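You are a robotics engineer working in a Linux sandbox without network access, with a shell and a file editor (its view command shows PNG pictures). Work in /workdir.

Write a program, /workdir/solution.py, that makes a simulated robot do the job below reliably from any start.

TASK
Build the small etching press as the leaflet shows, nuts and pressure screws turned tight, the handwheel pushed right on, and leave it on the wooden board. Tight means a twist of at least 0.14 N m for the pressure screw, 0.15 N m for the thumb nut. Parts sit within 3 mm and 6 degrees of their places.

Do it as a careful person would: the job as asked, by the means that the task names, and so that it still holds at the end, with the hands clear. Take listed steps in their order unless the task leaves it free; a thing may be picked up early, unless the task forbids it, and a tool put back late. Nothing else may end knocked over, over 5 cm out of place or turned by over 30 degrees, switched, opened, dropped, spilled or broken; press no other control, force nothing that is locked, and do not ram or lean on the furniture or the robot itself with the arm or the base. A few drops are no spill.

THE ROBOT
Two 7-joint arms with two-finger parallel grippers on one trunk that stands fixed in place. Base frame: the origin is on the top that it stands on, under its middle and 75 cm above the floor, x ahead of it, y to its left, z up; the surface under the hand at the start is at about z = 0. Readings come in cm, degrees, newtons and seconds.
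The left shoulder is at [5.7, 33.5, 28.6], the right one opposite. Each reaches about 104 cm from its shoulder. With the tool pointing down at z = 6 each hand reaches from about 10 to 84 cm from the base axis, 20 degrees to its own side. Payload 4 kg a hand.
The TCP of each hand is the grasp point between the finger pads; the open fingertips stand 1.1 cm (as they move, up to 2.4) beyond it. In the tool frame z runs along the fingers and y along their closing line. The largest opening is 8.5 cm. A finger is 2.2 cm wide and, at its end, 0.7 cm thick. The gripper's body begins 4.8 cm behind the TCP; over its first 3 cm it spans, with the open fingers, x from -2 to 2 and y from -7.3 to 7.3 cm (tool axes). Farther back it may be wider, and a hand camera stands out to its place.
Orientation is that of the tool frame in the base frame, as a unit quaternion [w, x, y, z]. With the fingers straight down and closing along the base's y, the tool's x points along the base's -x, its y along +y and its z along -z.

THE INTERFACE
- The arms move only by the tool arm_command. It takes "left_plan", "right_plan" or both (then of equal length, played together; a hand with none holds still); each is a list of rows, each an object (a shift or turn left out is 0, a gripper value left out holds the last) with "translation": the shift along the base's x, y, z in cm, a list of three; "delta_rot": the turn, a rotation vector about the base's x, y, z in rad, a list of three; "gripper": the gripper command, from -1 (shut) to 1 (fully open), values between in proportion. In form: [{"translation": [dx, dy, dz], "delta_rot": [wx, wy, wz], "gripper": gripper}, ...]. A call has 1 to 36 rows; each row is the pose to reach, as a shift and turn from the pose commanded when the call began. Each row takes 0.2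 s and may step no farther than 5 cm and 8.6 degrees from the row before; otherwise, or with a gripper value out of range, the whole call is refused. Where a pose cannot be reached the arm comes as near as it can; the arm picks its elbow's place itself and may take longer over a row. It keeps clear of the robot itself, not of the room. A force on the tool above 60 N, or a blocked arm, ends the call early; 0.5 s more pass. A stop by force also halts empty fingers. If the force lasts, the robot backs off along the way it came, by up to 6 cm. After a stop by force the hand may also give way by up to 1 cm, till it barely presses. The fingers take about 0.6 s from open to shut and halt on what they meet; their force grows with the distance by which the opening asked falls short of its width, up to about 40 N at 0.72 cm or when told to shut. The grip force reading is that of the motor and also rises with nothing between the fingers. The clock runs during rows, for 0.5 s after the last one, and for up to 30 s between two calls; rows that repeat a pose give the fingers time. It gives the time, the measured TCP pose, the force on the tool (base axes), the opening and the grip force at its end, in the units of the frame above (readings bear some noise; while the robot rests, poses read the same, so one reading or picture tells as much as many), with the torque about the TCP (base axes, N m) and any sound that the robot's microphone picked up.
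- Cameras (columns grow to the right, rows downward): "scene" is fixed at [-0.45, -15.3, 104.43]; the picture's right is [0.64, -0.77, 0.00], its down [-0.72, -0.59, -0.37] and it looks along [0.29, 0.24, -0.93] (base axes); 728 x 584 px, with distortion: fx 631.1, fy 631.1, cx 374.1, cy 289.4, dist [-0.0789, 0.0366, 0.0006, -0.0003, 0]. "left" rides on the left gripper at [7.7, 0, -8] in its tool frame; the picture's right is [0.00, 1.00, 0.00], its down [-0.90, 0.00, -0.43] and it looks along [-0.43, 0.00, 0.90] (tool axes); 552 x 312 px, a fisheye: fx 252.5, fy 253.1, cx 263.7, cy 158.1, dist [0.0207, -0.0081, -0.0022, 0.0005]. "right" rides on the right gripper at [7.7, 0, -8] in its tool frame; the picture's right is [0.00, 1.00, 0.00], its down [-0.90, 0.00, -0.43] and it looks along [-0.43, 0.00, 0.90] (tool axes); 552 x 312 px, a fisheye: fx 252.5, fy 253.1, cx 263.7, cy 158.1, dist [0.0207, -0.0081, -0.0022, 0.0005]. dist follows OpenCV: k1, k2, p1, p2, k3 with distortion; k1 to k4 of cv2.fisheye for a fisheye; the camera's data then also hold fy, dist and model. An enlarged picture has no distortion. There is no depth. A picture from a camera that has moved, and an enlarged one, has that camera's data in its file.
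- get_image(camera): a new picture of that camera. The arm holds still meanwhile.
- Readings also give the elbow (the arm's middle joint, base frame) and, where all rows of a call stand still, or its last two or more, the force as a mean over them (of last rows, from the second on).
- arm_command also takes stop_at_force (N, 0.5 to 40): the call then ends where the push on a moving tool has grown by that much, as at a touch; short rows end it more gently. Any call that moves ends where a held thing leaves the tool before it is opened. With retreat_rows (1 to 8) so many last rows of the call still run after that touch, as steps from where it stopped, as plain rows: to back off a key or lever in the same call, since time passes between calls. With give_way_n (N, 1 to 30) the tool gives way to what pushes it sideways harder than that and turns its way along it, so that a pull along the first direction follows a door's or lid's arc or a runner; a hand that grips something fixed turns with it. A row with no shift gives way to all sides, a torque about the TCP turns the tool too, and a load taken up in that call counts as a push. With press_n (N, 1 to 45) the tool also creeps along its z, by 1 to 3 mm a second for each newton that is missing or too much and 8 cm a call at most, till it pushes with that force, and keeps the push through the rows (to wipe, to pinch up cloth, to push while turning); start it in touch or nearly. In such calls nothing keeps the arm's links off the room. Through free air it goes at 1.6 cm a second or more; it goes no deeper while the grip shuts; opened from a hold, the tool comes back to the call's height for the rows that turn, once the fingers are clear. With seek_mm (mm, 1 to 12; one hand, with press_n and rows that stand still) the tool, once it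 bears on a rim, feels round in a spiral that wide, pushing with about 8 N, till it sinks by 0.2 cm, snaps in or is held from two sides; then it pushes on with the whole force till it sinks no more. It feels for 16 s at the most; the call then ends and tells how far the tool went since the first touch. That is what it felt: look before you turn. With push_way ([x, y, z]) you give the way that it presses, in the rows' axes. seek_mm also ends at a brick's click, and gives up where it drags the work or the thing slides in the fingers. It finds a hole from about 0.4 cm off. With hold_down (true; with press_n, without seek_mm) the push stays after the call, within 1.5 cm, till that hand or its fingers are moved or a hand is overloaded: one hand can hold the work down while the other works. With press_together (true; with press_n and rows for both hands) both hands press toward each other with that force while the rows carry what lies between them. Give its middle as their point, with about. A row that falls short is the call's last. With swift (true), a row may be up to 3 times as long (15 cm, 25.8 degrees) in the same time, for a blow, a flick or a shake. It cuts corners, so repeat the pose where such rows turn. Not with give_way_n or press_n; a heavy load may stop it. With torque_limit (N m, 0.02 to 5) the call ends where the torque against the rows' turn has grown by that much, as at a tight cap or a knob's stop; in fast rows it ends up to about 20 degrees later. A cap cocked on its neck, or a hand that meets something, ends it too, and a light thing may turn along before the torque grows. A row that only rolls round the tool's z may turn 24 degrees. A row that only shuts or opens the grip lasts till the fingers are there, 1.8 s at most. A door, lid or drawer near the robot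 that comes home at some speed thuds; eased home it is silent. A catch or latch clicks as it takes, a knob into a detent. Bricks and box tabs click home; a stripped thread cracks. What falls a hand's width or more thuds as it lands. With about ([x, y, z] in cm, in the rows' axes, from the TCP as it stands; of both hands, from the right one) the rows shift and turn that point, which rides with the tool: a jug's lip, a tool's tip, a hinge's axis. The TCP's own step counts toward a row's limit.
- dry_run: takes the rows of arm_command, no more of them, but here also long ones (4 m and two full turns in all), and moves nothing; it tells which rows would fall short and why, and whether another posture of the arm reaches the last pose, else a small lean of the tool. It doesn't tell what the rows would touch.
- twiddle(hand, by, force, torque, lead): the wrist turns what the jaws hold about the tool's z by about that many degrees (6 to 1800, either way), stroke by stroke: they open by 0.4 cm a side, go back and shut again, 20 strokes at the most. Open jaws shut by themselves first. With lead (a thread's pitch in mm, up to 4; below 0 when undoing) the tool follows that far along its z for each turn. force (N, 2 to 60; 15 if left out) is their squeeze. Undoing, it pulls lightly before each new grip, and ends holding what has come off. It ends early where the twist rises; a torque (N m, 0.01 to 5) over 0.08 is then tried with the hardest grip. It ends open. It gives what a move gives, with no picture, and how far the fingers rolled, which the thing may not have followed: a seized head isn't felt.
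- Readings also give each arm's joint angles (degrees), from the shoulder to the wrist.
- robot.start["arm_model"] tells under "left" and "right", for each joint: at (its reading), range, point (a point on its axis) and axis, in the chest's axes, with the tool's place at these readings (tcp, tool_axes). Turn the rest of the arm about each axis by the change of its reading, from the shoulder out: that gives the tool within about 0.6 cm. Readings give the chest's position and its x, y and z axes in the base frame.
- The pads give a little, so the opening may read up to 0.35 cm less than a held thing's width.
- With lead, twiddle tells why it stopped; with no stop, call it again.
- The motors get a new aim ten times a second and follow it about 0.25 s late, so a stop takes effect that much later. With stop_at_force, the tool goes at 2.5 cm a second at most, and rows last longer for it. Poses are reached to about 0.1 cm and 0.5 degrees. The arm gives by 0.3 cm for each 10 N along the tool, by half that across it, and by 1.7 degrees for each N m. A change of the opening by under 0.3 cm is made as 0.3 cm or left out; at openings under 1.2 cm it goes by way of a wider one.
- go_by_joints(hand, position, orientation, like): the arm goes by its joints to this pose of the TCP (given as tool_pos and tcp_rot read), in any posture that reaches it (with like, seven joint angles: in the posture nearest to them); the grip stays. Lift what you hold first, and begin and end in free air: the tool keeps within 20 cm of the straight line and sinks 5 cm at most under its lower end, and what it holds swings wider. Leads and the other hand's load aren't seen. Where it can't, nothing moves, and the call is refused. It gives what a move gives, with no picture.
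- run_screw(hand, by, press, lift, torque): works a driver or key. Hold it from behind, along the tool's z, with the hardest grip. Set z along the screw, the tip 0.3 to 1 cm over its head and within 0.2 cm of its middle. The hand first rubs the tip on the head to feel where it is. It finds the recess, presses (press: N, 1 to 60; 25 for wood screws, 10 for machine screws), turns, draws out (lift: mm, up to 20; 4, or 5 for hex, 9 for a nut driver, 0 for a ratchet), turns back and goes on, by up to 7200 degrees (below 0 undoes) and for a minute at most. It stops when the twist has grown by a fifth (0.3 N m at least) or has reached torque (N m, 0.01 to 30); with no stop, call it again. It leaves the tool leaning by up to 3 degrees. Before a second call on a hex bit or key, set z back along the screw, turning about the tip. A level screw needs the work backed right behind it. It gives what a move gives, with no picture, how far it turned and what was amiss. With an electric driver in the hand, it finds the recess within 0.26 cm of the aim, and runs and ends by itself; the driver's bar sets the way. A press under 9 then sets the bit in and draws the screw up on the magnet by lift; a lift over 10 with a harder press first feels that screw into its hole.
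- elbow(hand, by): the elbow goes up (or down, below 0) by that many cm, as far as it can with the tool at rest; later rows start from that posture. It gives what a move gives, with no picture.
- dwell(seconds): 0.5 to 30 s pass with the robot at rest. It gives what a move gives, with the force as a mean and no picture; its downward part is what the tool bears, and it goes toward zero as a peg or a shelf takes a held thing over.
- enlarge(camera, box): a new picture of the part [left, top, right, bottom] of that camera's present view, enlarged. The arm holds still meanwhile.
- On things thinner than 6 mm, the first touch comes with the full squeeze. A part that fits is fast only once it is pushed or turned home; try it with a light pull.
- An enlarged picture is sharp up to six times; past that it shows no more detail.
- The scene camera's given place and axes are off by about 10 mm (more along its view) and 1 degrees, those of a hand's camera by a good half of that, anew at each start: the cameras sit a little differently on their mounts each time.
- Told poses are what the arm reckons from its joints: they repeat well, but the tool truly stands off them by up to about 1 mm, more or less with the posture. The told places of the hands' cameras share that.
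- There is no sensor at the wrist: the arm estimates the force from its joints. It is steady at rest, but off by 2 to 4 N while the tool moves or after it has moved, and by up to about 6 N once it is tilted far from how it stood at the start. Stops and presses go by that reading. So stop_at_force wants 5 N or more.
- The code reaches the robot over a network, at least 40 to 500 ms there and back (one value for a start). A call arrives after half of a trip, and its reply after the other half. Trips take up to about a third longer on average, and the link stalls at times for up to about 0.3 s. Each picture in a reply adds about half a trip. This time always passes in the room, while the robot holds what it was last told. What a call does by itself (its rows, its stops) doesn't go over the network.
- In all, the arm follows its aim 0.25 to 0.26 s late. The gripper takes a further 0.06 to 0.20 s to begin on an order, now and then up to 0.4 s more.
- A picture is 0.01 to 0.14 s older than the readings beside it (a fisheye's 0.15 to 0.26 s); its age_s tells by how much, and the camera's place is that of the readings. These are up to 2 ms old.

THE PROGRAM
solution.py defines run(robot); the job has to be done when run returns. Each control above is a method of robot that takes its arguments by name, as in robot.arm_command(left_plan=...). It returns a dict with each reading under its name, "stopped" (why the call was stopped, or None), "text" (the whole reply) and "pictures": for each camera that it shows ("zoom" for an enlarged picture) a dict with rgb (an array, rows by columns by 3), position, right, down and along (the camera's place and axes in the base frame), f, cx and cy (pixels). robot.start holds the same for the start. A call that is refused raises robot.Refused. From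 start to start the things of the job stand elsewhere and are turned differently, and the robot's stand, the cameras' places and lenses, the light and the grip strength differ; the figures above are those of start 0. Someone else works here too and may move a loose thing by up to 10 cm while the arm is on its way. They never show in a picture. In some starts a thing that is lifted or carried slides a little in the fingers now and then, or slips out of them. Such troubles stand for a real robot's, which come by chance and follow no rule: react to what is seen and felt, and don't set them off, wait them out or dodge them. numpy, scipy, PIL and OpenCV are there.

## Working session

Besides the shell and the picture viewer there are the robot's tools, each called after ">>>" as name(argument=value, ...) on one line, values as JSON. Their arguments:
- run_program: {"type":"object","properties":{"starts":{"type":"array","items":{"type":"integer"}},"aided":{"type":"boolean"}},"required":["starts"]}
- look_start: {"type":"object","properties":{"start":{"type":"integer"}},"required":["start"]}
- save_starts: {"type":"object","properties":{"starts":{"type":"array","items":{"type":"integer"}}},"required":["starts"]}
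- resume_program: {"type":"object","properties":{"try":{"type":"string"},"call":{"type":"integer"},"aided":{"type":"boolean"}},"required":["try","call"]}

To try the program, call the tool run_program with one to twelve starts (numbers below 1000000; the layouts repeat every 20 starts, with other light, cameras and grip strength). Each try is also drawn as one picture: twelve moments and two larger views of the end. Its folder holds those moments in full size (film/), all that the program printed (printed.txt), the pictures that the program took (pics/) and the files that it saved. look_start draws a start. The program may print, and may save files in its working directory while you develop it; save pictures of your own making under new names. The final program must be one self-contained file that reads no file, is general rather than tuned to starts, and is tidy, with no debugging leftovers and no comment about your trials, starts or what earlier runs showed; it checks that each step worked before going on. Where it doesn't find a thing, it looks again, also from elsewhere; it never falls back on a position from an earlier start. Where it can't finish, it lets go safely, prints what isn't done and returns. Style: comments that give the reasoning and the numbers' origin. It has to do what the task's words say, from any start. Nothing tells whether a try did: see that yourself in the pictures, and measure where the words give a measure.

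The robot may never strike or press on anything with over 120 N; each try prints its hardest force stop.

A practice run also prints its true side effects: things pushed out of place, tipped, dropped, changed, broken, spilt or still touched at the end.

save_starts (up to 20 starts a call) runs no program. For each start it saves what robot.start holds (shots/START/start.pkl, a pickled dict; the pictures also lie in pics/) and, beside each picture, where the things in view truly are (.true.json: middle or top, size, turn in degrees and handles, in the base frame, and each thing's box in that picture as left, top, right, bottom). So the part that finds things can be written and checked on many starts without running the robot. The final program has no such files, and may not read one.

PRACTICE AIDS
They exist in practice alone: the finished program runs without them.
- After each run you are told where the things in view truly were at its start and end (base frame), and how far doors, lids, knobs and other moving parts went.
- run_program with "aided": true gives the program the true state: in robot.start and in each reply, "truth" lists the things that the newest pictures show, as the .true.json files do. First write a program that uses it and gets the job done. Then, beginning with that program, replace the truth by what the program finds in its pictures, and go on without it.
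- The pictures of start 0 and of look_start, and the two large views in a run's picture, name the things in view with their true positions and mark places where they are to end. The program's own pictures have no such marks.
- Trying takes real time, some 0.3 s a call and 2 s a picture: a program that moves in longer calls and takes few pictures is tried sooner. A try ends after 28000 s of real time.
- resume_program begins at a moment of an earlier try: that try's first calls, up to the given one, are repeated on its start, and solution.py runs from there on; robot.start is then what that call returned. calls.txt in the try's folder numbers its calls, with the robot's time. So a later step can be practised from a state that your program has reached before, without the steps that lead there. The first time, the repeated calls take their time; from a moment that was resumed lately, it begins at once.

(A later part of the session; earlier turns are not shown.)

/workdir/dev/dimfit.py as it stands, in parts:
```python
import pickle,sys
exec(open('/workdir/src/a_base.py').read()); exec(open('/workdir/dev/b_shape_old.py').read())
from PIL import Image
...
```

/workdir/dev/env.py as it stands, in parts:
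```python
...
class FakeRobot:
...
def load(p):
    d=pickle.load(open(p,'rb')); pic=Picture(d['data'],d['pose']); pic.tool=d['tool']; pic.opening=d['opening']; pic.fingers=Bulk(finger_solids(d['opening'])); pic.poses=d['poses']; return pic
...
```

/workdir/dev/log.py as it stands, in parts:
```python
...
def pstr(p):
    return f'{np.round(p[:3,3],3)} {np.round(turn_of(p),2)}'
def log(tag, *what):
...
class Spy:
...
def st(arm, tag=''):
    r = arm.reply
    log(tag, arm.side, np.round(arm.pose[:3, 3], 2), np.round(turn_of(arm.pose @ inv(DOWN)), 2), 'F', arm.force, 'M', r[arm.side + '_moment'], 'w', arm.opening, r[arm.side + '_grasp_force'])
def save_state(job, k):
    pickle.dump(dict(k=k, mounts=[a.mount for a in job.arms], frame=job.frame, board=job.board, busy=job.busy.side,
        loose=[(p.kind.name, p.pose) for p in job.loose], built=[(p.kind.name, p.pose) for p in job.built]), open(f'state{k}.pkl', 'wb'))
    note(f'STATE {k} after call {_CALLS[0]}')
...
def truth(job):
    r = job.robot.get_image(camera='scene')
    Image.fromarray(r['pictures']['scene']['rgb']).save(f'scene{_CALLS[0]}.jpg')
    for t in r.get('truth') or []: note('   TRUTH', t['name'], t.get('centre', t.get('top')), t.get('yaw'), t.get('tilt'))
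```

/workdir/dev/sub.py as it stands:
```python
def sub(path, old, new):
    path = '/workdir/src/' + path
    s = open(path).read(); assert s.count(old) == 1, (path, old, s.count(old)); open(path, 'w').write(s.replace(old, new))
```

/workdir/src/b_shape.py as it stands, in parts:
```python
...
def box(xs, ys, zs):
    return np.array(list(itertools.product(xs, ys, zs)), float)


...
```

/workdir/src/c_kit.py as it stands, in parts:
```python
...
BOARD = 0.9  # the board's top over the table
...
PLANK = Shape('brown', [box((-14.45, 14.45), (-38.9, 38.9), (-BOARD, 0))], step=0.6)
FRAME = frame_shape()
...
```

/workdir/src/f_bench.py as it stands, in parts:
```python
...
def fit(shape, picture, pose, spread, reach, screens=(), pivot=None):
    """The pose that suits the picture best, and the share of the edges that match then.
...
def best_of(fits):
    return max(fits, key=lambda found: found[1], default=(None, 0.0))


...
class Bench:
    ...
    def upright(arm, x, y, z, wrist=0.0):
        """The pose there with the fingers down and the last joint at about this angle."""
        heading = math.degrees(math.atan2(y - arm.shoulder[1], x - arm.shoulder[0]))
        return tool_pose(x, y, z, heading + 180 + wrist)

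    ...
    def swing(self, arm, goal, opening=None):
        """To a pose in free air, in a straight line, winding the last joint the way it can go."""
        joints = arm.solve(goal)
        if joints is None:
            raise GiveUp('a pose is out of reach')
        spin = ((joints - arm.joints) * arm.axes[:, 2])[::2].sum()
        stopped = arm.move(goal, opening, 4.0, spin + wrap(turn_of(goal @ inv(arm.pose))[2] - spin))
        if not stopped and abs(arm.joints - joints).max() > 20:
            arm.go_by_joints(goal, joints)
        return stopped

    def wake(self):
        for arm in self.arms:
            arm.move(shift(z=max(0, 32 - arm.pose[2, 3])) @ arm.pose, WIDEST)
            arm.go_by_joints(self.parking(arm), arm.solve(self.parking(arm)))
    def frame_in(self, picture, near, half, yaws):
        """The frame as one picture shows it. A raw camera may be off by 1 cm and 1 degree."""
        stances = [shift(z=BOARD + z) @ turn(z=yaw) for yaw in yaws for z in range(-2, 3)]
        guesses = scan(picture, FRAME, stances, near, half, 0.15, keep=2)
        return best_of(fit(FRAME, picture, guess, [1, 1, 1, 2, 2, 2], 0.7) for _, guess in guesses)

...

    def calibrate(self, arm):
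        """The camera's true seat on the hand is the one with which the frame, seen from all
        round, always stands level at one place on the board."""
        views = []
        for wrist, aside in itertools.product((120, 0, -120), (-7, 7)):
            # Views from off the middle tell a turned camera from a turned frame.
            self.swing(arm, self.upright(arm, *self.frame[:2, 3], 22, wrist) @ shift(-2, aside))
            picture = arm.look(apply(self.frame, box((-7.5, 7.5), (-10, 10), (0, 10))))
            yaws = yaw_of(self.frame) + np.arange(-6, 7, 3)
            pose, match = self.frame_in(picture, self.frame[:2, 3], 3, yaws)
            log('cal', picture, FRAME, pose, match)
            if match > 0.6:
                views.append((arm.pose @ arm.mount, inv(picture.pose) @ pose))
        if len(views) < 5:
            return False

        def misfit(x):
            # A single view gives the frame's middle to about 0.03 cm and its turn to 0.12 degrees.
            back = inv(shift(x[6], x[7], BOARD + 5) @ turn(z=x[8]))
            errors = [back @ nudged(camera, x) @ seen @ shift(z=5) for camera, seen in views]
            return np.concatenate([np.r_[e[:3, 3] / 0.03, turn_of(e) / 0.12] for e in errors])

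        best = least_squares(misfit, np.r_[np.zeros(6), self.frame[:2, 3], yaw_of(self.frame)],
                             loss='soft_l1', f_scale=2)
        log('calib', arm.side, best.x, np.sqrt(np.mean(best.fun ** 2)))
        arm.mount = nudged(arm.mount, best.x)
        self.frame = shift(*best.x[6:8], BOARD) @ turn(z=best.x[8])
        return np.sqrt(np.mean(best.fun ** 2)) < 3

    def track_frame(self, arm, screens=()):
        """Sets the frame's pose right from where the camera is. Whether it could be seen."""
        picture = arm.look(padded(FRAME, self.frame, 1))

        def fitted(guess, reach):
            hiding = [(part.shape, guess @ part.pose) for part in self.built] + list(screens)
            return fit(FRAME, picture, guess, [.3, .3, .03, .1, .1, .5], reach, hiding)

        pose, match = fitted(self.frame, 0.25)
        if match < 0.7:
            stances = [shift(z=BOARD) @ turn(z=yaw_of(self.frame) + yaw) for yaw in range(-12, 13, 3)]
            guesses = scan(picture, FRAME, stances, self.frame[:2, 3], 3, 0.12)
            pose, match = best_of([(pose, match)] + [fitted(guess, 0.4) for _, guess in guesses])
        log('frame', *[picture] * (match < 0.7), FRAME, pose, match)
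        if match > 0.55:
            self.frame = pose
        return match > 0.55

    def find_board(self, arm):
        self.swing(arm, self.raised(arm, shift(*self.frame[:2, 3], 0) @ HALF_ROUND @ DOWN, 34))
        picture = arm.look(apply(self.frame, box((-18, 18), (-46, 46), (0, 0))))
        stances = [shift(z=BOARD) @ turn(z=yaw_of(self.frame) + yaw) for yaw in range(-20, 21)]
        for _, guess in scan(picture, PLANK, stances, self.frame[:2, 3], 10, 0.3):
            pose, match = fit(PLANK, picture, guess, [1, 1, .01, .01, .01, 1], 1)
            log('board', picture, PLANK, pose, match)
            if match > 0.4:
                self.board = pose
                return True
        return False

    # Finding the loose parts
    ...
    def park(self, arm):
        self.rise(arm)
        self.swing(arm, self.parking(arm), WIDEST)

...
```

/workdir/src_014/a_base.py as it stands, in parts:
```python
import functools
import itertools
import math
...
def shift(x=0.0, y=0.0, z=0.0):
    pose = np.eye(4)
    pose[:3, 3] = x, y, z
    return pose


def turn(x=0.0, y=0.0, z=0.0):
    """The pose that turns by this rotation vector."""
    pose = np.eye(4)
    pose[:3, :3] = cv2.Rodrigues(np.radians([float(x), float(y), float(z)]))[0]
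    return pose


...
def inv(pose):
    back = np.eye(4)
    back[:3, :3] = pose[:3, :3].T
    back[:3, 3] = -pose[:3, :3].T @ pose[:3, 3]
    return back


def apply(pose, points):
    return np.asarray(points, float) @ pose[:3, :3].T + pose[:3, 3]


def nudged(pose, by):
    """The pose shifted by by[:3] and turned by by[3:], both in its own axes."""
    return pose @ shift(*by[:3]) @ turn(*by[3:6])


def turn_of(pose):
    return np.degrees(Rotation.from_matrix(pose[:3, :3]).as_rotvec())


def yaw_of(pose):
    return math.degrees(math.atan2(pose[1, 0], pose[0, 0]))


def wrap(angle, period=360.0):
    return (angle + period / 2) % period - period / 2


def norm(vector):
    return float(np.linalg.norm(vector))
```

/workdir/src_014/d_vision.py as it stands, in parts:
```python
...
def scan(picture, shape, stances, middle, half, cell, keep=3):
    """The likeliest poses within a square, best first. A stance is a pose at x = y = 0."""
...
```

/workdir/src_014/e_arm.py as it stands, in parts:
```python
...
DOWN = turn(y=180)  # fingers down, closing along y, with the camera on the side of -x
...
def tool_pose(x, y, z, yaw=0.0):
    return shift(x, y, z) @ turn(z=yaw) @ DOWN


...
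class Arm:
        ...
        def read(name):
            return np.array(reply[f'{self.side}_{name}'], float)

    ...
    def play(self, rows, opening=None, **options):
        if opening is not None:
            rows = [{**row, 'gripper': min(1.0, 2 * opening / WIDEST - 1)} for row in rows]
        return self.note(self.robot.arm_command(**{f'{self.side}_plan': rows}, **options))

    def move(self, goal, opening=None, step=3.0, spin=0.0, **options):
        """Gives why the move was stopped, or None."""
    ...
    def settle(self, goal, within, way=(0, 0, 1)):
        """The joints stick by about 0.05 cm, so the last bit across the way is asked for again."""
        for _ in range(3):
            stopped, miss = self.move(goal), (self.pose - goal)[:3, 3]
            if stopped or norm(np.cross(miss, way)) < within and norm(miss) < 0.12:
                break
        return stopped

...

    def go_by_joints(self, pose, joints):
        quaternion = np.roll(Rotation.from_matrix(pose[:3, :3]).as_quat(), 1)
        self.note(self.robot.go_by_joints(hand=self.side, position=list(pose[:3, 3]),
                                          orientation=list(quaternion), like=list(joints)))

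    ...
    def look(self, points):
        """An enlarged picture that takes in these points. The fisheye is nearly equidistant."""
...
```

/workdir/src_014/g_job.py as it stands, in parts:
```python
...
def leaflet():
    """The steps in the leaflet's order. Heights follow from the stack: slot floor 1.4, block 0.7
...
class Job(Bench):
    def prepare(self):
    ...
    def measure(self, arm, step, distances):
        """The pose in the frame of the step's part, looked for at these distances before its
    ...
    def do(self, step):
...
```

```bash
cd /workdir && cat > /tmp/e2.py <<'EOF'
exec(open('/workdir/dev/sub.py').read())
s=open('/workdir/src/f_bench.py').read()
a=s.index('    def calibrate(self, arm):'); b=s.index('    def track_frame(')
s=s[:a]+'''    def calibrate(self, arm):
        """The camera's true seat on the hand is the one with which the frame, seen from all
        round, always stands level at one place on the board. Whether that seat was found."""
        pictures = []
        for wrist, aside in itertools.product((120, 0, -120), (-7, 7)):
            # Views from off the middle tell a turned camera from a turned frame.
            self.swing(arm, self.upright(arm, *self.frame[:2, 3], 22, wrist) @ shift(-2, aside))
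            pictures.append(arm.look(apply(self.frame, box((-8.5, 8.5), (-11, 11), (0, 10)))))
        return self.reconcile(arm, pictures)

    def reconcile(self, arm, pictures):
        def misfit(x):
            # A single view gives the frame's middle to about 0.03 cm and its turn to 0.12 degrees;
            # the camera sits within about 1 cm and 1 degree of where it is said to.
            back = inv(shift(x[6], x[7], BOARD + 5) @ turn(z=x[8]))
            errors = [back @ nudged(camera, x) @ seen @ shift(z=5) for camera, seen in views]
            return np.concatenate([x[:6]] + [np.r_[e[:3, 3] / 0.03, turn_of(e) / 0.12] for e in errors])

        yaws = yaw_of(self.frame) + np.arange(-6, 7, 3)
        finds = [self.frame_in(picture, self.frame[:2, 3], 4.5, yaws) for picture in pictures]
        # The views that fit at once bring the camera so near its seat that the others fit too.
        for _ in range(3):
            views = [(picture.pose, inv(picture.pose) @ pose)
                     for picture, (pose, match) in zip(pictures, finds) if match > 0.7]
            log('cal', np.array([match for _, match in finds]))
            if len(views) < 2:
                return False
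            best = least_squares(misfit, np.r_[np.zeros(6), self.frame[:2, 3], yaw_of(self.frame)],
                                 loss='soft_l1', f_scale=2)
            arm.mount = nudged(arm.mount, best.x)
            self.frame = shift(*best.x[6:8], BOARD) @ turn(z=best.x[8])
            log('calib', arm.side, best.x, np.sqrt(np.mean(best.fun ** 2)))
            if len(views) == len(pictures):
                break
            for picture in pictures:
                picture.pose = picture.tool @ arm.mount
            finds = [fit(FRAME, picture, self.frame, [.3, .3, .3, 1, 1, 1], 0.5) for picture in pictures]
        return len(views) >= 5 and np.sqrt(np.mean(best.fun ** 2)) < 3

'''+s[b:]
open('/workdir/src/f_bench.py','w').write(s)
sub('f_bench.py','''        stopped = arm.move(goal, opening, 4.0, spin + wrap(turn_of(goal @ inv(arm.pose))[2] - spin))
        if not stopped and abs(arm.joints - joints).max() > 20:
            arm.go_by_joints(goal, joints)
        return stopped
''','''        stopped = arm.move(goal, opening, 4.0, spin + wrap(turn_of(goal @ inv(arm.pose))[2] - spin))
        if abs(arm.joints - joints).max() > 20: log('joints', arm.side, goal @ inv(DOWN), arm.joints, joints.round(), arm.off(goal))
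        if not stopped and (arm.off(goal) > 1 or abs(arm.joints[6] - joints[6]) > 120):
            # The arm has wound itself up the other way.
            with contextlib.suppress(self.robot.Refused):
                arm.go_by_joints(goal, joints)
        return stopped
''')
sub('a_base.py','import functools\n','import contextlib\nimport functools\n')
sub('e_arm.py','''    # Moves

''','''    # Moves

    def off(self, goal):
        """How far the tool is from a pose, with 3 degrees counting as 1 cm."""
        return norm((self.pose - goal)[:3, 3]) + norm(turn_of(inv(goal) @ self.pose)) / 3

''')
sub('f_bench.py','''        picture = arm.look(apply(self.frame, box((-18, 18), (-46, 46), (0, 0))))''','''        picture = arm.look(apply(self.frame, box((-18, 18), (-44, 44), (0, 0))))''')
EOF
python3 /tmp/e2.py && cat > /tmp/t2.py <<'EOF'
exec(open('/workdir/dev/env.py').read())
def note(*a): print(*a)
for n in (30,28,25,31):
    job=Job(FakeRobot(0)); arm=job.arms[0]
    pics=[load(f) for f in sorted(glob.glob(f'/workdir/runs/014_start{n}/v00[1-6]_cal.pkl'))]
    arm.mount=inv(pics[0].tool)@pics[0].pose
    job.frame=shift(*pics[0].poses[0][:2,3],BOARD)
    t=time.time(); print(n, job.reconcile(arm,pics), time.time()-t)
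for n in range(20,32):
    for f in sorted(glob.glob(f'/workdir/runs/014_start{n}/v01[3]_board.pkl')):
        pic=load(f); c=pic.poses[0][:2,3]
        stances = [shift(z=BOARD) @ turn(z=yaw) for yaw in range(-20, 21)]
        print(n,[(pstr(p),round(m,2)) for _,g in scan(pic,PLANK,stances,c-(1,-2),10,0.3)[:2] for p,m in [fit(PLANK,pic,g,[1,1,.01,.01,.01,1],1)]])
EOF
python3 /tmp/t2.py
```

```text
[0|0s] cal [0.893 0.877 0.885 0.498 0.626 0.907]
[0|0s] calib left [ 1.066 -0.123  1.638  0.347  0.224  0.195 31.8   16.095  0.04 ] 0.482
[0|0s] cal [0.89  0.877 0.888 0.904 0.903 0.91 ]
[0|0s] calib left [ 0.01   0.001  0.005 -0.016 -0.019 -0.    31.802 16.096  0.017] 0.474
30 True 1.4738903045654297
[0|0s] cal [0.947 0.895 0.88  0.845 0.889 0.909]
[0|0s] calib left [-0.301  0.096 -1.533 -0.024 -0.335  0.084 31.712  6.056 -0.182] 0.635
28 True 1.2432725429534912
[0|0s] cal [0.851 0.83  0.821 0.805 0.834 0.861]
[0|0s] calib left [-0.118  0.279 -0.398  0.038 -0.008 -0.567 31.837  6.053 -0.06 ] 0.566
25 True 1.26458740234375
[0|0s] cal [0.835 0.831 0.847 0.853 0.847 0.839]
[0|0s] calib left [-0.255  0.268  0.59   0.036 -0.641  0.169 31.784  6.111  0.041] 0.725
31 True 1.2938306331634521
20 [('[32.875 11.222  0.899] [ 0.   -0.   -0.23]', 0.94), ('[32.86   7.885  0.899] [ 0.   -0.   -0.22]', 0.7)]
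21 [('[27.762  1.026  0.899] [ 0.   -0.   -0.14]', 0.93), ('[27.754 -2.472  0.9  ] [ 0.    0.   -0.13]', 0.77)]
22 [('[27.728  0.966  0.9  ] [-0.    0.   -0.14]', 0.98), ('[27.721 -3.056  0.9  ] [-0.   -0.   -0.12]', 0.77)]
23 [('[32.891  1.147  0.9  ] [ 0.   -0.   -0.08]', 0.93), ('[32.886 -2.527  0.9  ] [ 0.    0.   -0.09]', 0.75)]
24 [('[32.819 -3.887  0.9  ] [ 0.    0.   -0.08]', 0.9), ('[32.814 -7.958  0.9  ] [ 0.   -0.   -0.05]', 0.68)]
25 [('[32.653  6.135  0.899] [ 0.    0.   -0.12]', 0.93), ('[32.644  2.056  0.9  ] [ 0.   -0.   -0.11]', 0.73)]
26 [('[32.784  6.206  0.899] [ 0.   -0.   -0.06]', 0.96), ('[32.778  2.614  0.899] [ 0.   -0.   -0.05]', 0.77)]
27 [('[32.838 11.158  0.901] [ 0. -0. -0.]', 0.94), ('[32.837  7.081  0.9  ] [ 0. -0. -0.]', 0.73)]
28 [('[32.796  6.148  0.901] [-0.   -0.   -0.09]', 0.91), ('[32.787  1.807  0.9  ] [-0.    0.   -0.08]', 0.72)]
29 [('[27.85  16.193  0.899] [ 0.   -0.   -0.02]', 0.96), ('[27.846 12.587  0.9  ] [ 0.  0. -0.]', 0.78)]
31 [('[32.799  6.292  0.901] [0. 0. 0.]', 0.94), ('[32.801  2.285  0.9  ] [ 0.   -0.    0.04]', 0.75)]
```

```bash
cd /workdir && cat > /tmp/e3.py <<'EOF'
exec(open('/workdir/dev/sub.py').read())
sub('f_bench.py','''        for _, guess in scan(picture, PLANK, stances, self.frame[:2, 3], 10, 0.3):
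            pose, match = fit(PLANK, picture, guess, [1, 1, .01, .01, .01, 1], 1)
            log('board', picture, PLANK, pose, match)
            if match > 0.4:
                self.board = pose
                return True
        return False
''','''        pose, match = best_of(fit(PLANK, picture, guess, [1, 1, .01, .01, .01, 1], 1)
                              for _, guess in scan(picture, PLANK, stances, self.frame[:2, 3], 10, 0.3))
        log('board', picture, PLANK, pose, match)
        if match > 0.6:
            self.board = pose
        return match > 0.6
''')
sub('e_arm.py','''    def go_by_joints(''','''    def roll(self, angle, step=23.9, sink=0.0, opening=None, **options):
        """Rolls the tool about its z, which turns a right-hand thread in if the angle is over 0.
        Gives how far it got, and why it was stopped."""
        axis, before = self.pose[:3, 2], self.pose
        parts = np.linspace(0, 1, math.ceil(abs(angle) / step) + 1)[1:]
        rows = [{'translation': list(axis * sink * part), 'delta_rot': list(axis * math.radians(angle) * part)}
                for part in parts]
        stopped = self.play(rows, opening, **options)['stopped']
        return wrap(turn_of(inv(before) @ self.pose)[2] - angle / 2) + angle / 2, stopped

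    def go_by_joints(''')
EOF
python3 /tmp/e3.py && cat > dev/x_8.py <<'EOF'
def sj(arm, tag):
    st(arm, tag); note('      q', arm.joints)
def tighten(self, arm, step):
    grip, total, k = step.grips[0], 0, len(self.built)
    sink = True
    def recentre():
        pose = self.measure(arm, step, (max(0, step.short - total / 3600 * step.pitch),))
        lacking = max(0, step.lacking(pose))
        middle = apply(self.frame, (*pose[:2, 3], step.seat[2, 3] + lacking + grip.pose[2, 3]))
        yaw = yaw_of(arm.pose @ inv(DOWN))
        yaw -= wrap(yaw - yaw_of(self.frame @ pose) - 15, 30)
        note('    phase err', yaw_of(arm.pose @ inv(DOWN)) - yaw)
        arm.settle(tool_pose(*middle, yaw), 0.06)
    sj(arm, 'begin')
    while total < 2060:
        angle = min(2070 - total, arm.joints[6] + 140)
        if angle > 5:
            try: rolled, stopped = arm.roll(angle, sink=angle / 3600 * step.pitch * sink, torque_limit=0.25)
            except self.robot.Refused:
                sink = False; continue
            total += rolled
            sj(arm, f'stroke {angle:.0f} {rolled:.1f} {total:.0f}')
        arm.grip(grip.width + 0.9)
        arm.roll(-30 * ((150 - arm.joints[6]) // 30))
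        sj(arm, 'back')
        recentre()
        arm.grip(0); sj(arm, 'shut')
    if k == 1:
        for i in range(60):
            rolled, stopped = arm.roll(10 if i < 7 else 2); total += rolled
            arm.note(self.robot.dwell(seconds=0.5))
            st(arm, f'slow {total:.1f}')
            if abs(arm.reply[arm.side + '_moment'][2]) > 1.0: break
    else:
        for i in range(4):
            rolled, stopped = arm.roll(100, 3, torque_limit=0.2); total += rolled
            sj(arm, f'final {rolled:.1f} {total:.1f}')
            arm.note(self.robot.dwell(seconds=0.5)); st(arm, 'dwell')
            if stopped:
                arm.grip(grip.width + 0.9); st(arm, 'opened')
                arm.roll(-30); recentre(); arm.grip(0); st(arm, 'shut')
    arm.grip(grip.width + 0.9); st(arm, 'opened')
    recentre()
    return True
Job.tighten = tighten
def run(robot):
    job = Job(Spy(robot)); steps = leaflet()
    try:
        job.prepare()
        for k in (9, 11, 12):
            save_state(job, k); job.do(steps[k])
        job.park(job.busy)
        print('done')
    except Exception as e:
        import traceback; note(traceback.format_exc()); print('FAILED', len(job.built), repr(e))
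        truth(job)
EOF
dev/build.sh dev/log.py dev/x_8.py
```

```text
1508 solution.py
```

>>> run_program(starts=[23,25,26], aided=true)

```text
start 23: the program ran to its end; ended at 650 s after 450 calls; force stops 0; side effects: none; picture: runs/015_start23/film.png
truly, at the start (base frame, cm): small press frame middle [31.8, 1.1, 5.8], turned -90.0 degrees; wooden board top [32.8, 1.1, 0.0], turned -90.0 degrees; bearing block middle [22.8, 15.6, 1.7], turned -90.0 degrees; bearing block middle [22.8, -13.4, 1.7], turned 90.0 degrees; guide roller middle [26.8, 30.1, 2.4], turned -90.0 degrees; bearing block middle [34.3, -13.6, 1.7], turned 180.0 degrees; bearing block middle [29.8, -13.4, 1.7], turned 90.0 degrees; guide roller middle [26.8, 35.1, 2.4], turned -90.0 degrees; lower roller middle [26.8, 23.1, 3.0], turned -90.0 degrees; upper roller middle [27.6, -20.9, 3.4], turned -90.0 degrees; press bed middle [41.3, 24.6, 3.2], turned -90.0 degrees; handwheel middle [23.8, -30.9, 4.9], turned -90.0 degrees; press bridge middle [45.0, -17.3, 2.0], turned -90.0 degrees; press bridge middle [45.0, -28.5, 2.0], turned -90.0 degrees; pressure screw middle [31.8, -27.9, 3.3], turned -90.0 degrees; thumb nut middle [40.0, -14.4, 1.6], turned -90.0 degrees
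truly, at the end (base frame, cm): small press frame middle [31.6, 1.1, 5.8], turned -90.0 degrees; wooden board top [32.8, 1.1, 0.0], turned -90.0 degrees; bearing block middle [22.7, 15.6, 1.7], turned -90.0 degrees; bearing block middle [22.7, -13.4, 1.7], turned 90.0 degrees; guide roller middle [26.7, 30.2, 2.4], turned -90.0 degrees; bearing block middle [34.2, -13.6, 1.7], turned 180.0 degrees; bearing block middle [29.7, -13.4, 1.7], turned 90.0 degrees; guide roller middle [26.7, 35.2, 2.4], turned -90.0 degrees; lower roller middle [26.7, 23.2, 3.0], turned -90.0 degrees; upper roller middle [27.5, -20.8, 3.4], turned -90.0 degrees; press bed middle [41.2, 24.6, 3.2], turned -90.0 degrees; handwheel middle [23.7, -30.9, 4.9], turned -90.0 degrees; press bridge middle [37.0, 1.0, 9.1], turned -90.0 degrees; press bridge middle [44.9, -28.5, 2.0], turned -90.0 degrees; pressure screw middle [31.7, -27.9, 3.3], turned -90.0 degrees; thumb nut middle [37.1, 3.8, 10.1], turned -99.0 degrees
done

start 25: the program ran to its end; ended at 647 s after 418 calls; force stops 0; side effects: none; picture: runs/015_start25/film.png
truly, at the start (base frame, cm): small press frame middle [31.8, 6.1, 5.8], turned -90.0 degrees; wooden board top [32.8, 6.1, 0.0], turned -90.0 degrees; bearing block middle [22.8, 20.6, 1.7], turned -90.0 degrees; bearing block middle [22.8, -8.4, 1.7], turned 90.0 degrees; guide roller middle [26.8, 35.1, 2.4], turned -90.0 degrees; bearing block middle [29.8, 20.6, 1.7], turned -90.0 degrees; bearing block middle [29.8, -8.4, 1.7], turned 90.0 degrees; guide roller middle [26.8, 40.1, 2.4], turned -90.0 degrees; lower roller middle [26.8, 28.1, 3.0], turned -90.0 degrees; upper roller middle [27.6, -15.9, 3.4], turned -90.0 degrees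; press bed middle [41.3, 29.6, 3.2], turned -90.0 degrees; handwheel middle [23.8, -25.9, 4.9], turned -90.0 degrees; press bridge middle [45.0, -12.3, 2.0], turned -90.0 degrees; press bridge middle [45.0, -23.5, 2.0], turned -90.0 degrees; pressure screw middle [31.8, -22.9, 3.3], turned -90.0 degrees; thumb nut middle [42.5, -5.1, 1.6], turned 119.0 degrees
truly, at the end (base frame, cm): small press frame middle [31.7, 6.1, 5.8], turned -90.0 degrees; wooden board top [32.8, 6.1, 0.0], turned -90.0 degrees; bearing block middle [22.8, 20.6, 1.7], turned -90.0 degrees; bearing block middle [22.8, -8.4, 1.7], turned 90.0 degrees; guide roller middle [26.8, 35.2, 2.4], turned -90.0 degrees; bearing block middle [29.8, 20.6, 1.7], turned -90.0 degrees; bearing block middle [29.8, -8.4, 1.7], turned 90.0 degrees; guide roller middle [26.8, 40.2, 2.4], turned -90.0 degrees; lower roller middle [26.8, 28.2, 3.0], turned -90.0 degrees; upper roller middle [27.6, -15.8, 3.4], turned -90.0 degrees; press bed middle [41.3, 29.6, 3.2], turned -90.0 degrees; handwheel middle [23.7, -25.9, 4.9], turned -90.0 degrees; press bridge middle [37.2, 6.1, 9.1], turned -91.0 degrees; press bridge middle [44.9, -23.5, 2.0], turned -90.0 degrees; pressure screw middle [31.8, -22.9, 3.3], turned -90.0 degrees; thumb nut middle [37.2, 8.8, 10.1], turned 97.0 degrees
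done

start 26: the program ran to its end; ended at 704 s after 423 calls; force stops 0; side effects: none; picture: runs/015_start26/film.png
truly, at the start (base frame, cm): small press frame middle [31.8, 6.1, 5.8], turned -90.0 degrees; wooden board top [32.8, 6.1, 0.0], turned -90.0 degrees; bearing block middle [22.8, 20.6, 1.7], turned -90.0 degrees; bearing block middle [22.8, -8.4, 1.7], turned 90.0 degrees; guide roller middle [26.8, 35.1, 2.4], turned -90.0 degrees; bearing block middle [29.8, 20.6, 1.7], turned -90.0 degrees; bearing block middle [29.8, -8.4, 1.7], turned 90.0 degrees; guide roller middle [26.8, 40.1, 2.4], turned -90.0 degrees; lower roller middle [26.8, 28.1, 3.0], turned -90.0 degrees; upper roller middle [27.6, -15.9, 3.4], turned -90.0 degrees; press bed middle [41.3, 29.6, 3.2], turned -90.0 degrees; handwheel middle [23.8, -25.9, 4.9], turned -90.0 degrees; press bridge middle [45.0, -12.3, 2.0], turned -90.0 degrees; press bridge middle [45.0, -23.5, 2.0], turned -90.0 degrees; pressure screw middle [31.8, -22.9, 3.3], turned -90.0 degrees; thumb nut middle [40.5, -5.6, 1.6], turned -112.0 degrees
truly, at the end (base frame, cm): small press frame middle [31.7, 6.2, 5.8], turned -90.0 degrees; wooden board top [32.8, 6.1, 0.0], turned -90.0 degrees; bearing block middle [22.8, 20.6, 1.7], turned -90.0 degrees; bearing block middle [22.8, -8.4, 1.7], turned 90.0 degrees; guide roller middle [26.8, 35.2, 2.4], turned -90.0 degrees; bearing block middle [29.8, 20.6, 1.7], turned -90.0 degrees; bearing block middle [29.8, -8.4, 1.7], turned 90.0 degrees; guide roller middle [26.8, 40.2, 2.4], turned -90.0 degrees; lower roller middle [26.8, 28.2, 3.0], turned -90.0 degrees; upper roller middle [27.6, -15.8, 3.4], turned -90.0 degrees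; press bed middle [41.3, 29.6, 3.2], turned -90.0 degrees; handwheel middle [23.8, -25.9, 4.9], turned -90.0 degrees; press bridge middle [45.0, -12.3, 2.0], turned -90.0 degrees; press bridge middle [37.3, 6.2, 9.1], turned -91.0 degrees; pressure screw middle [31.8, -22.9, 3.3], turned -90.0 degrees; thumb nut middle [40.5, -5.6, 1.6], turned -112.0 degrees
done
```

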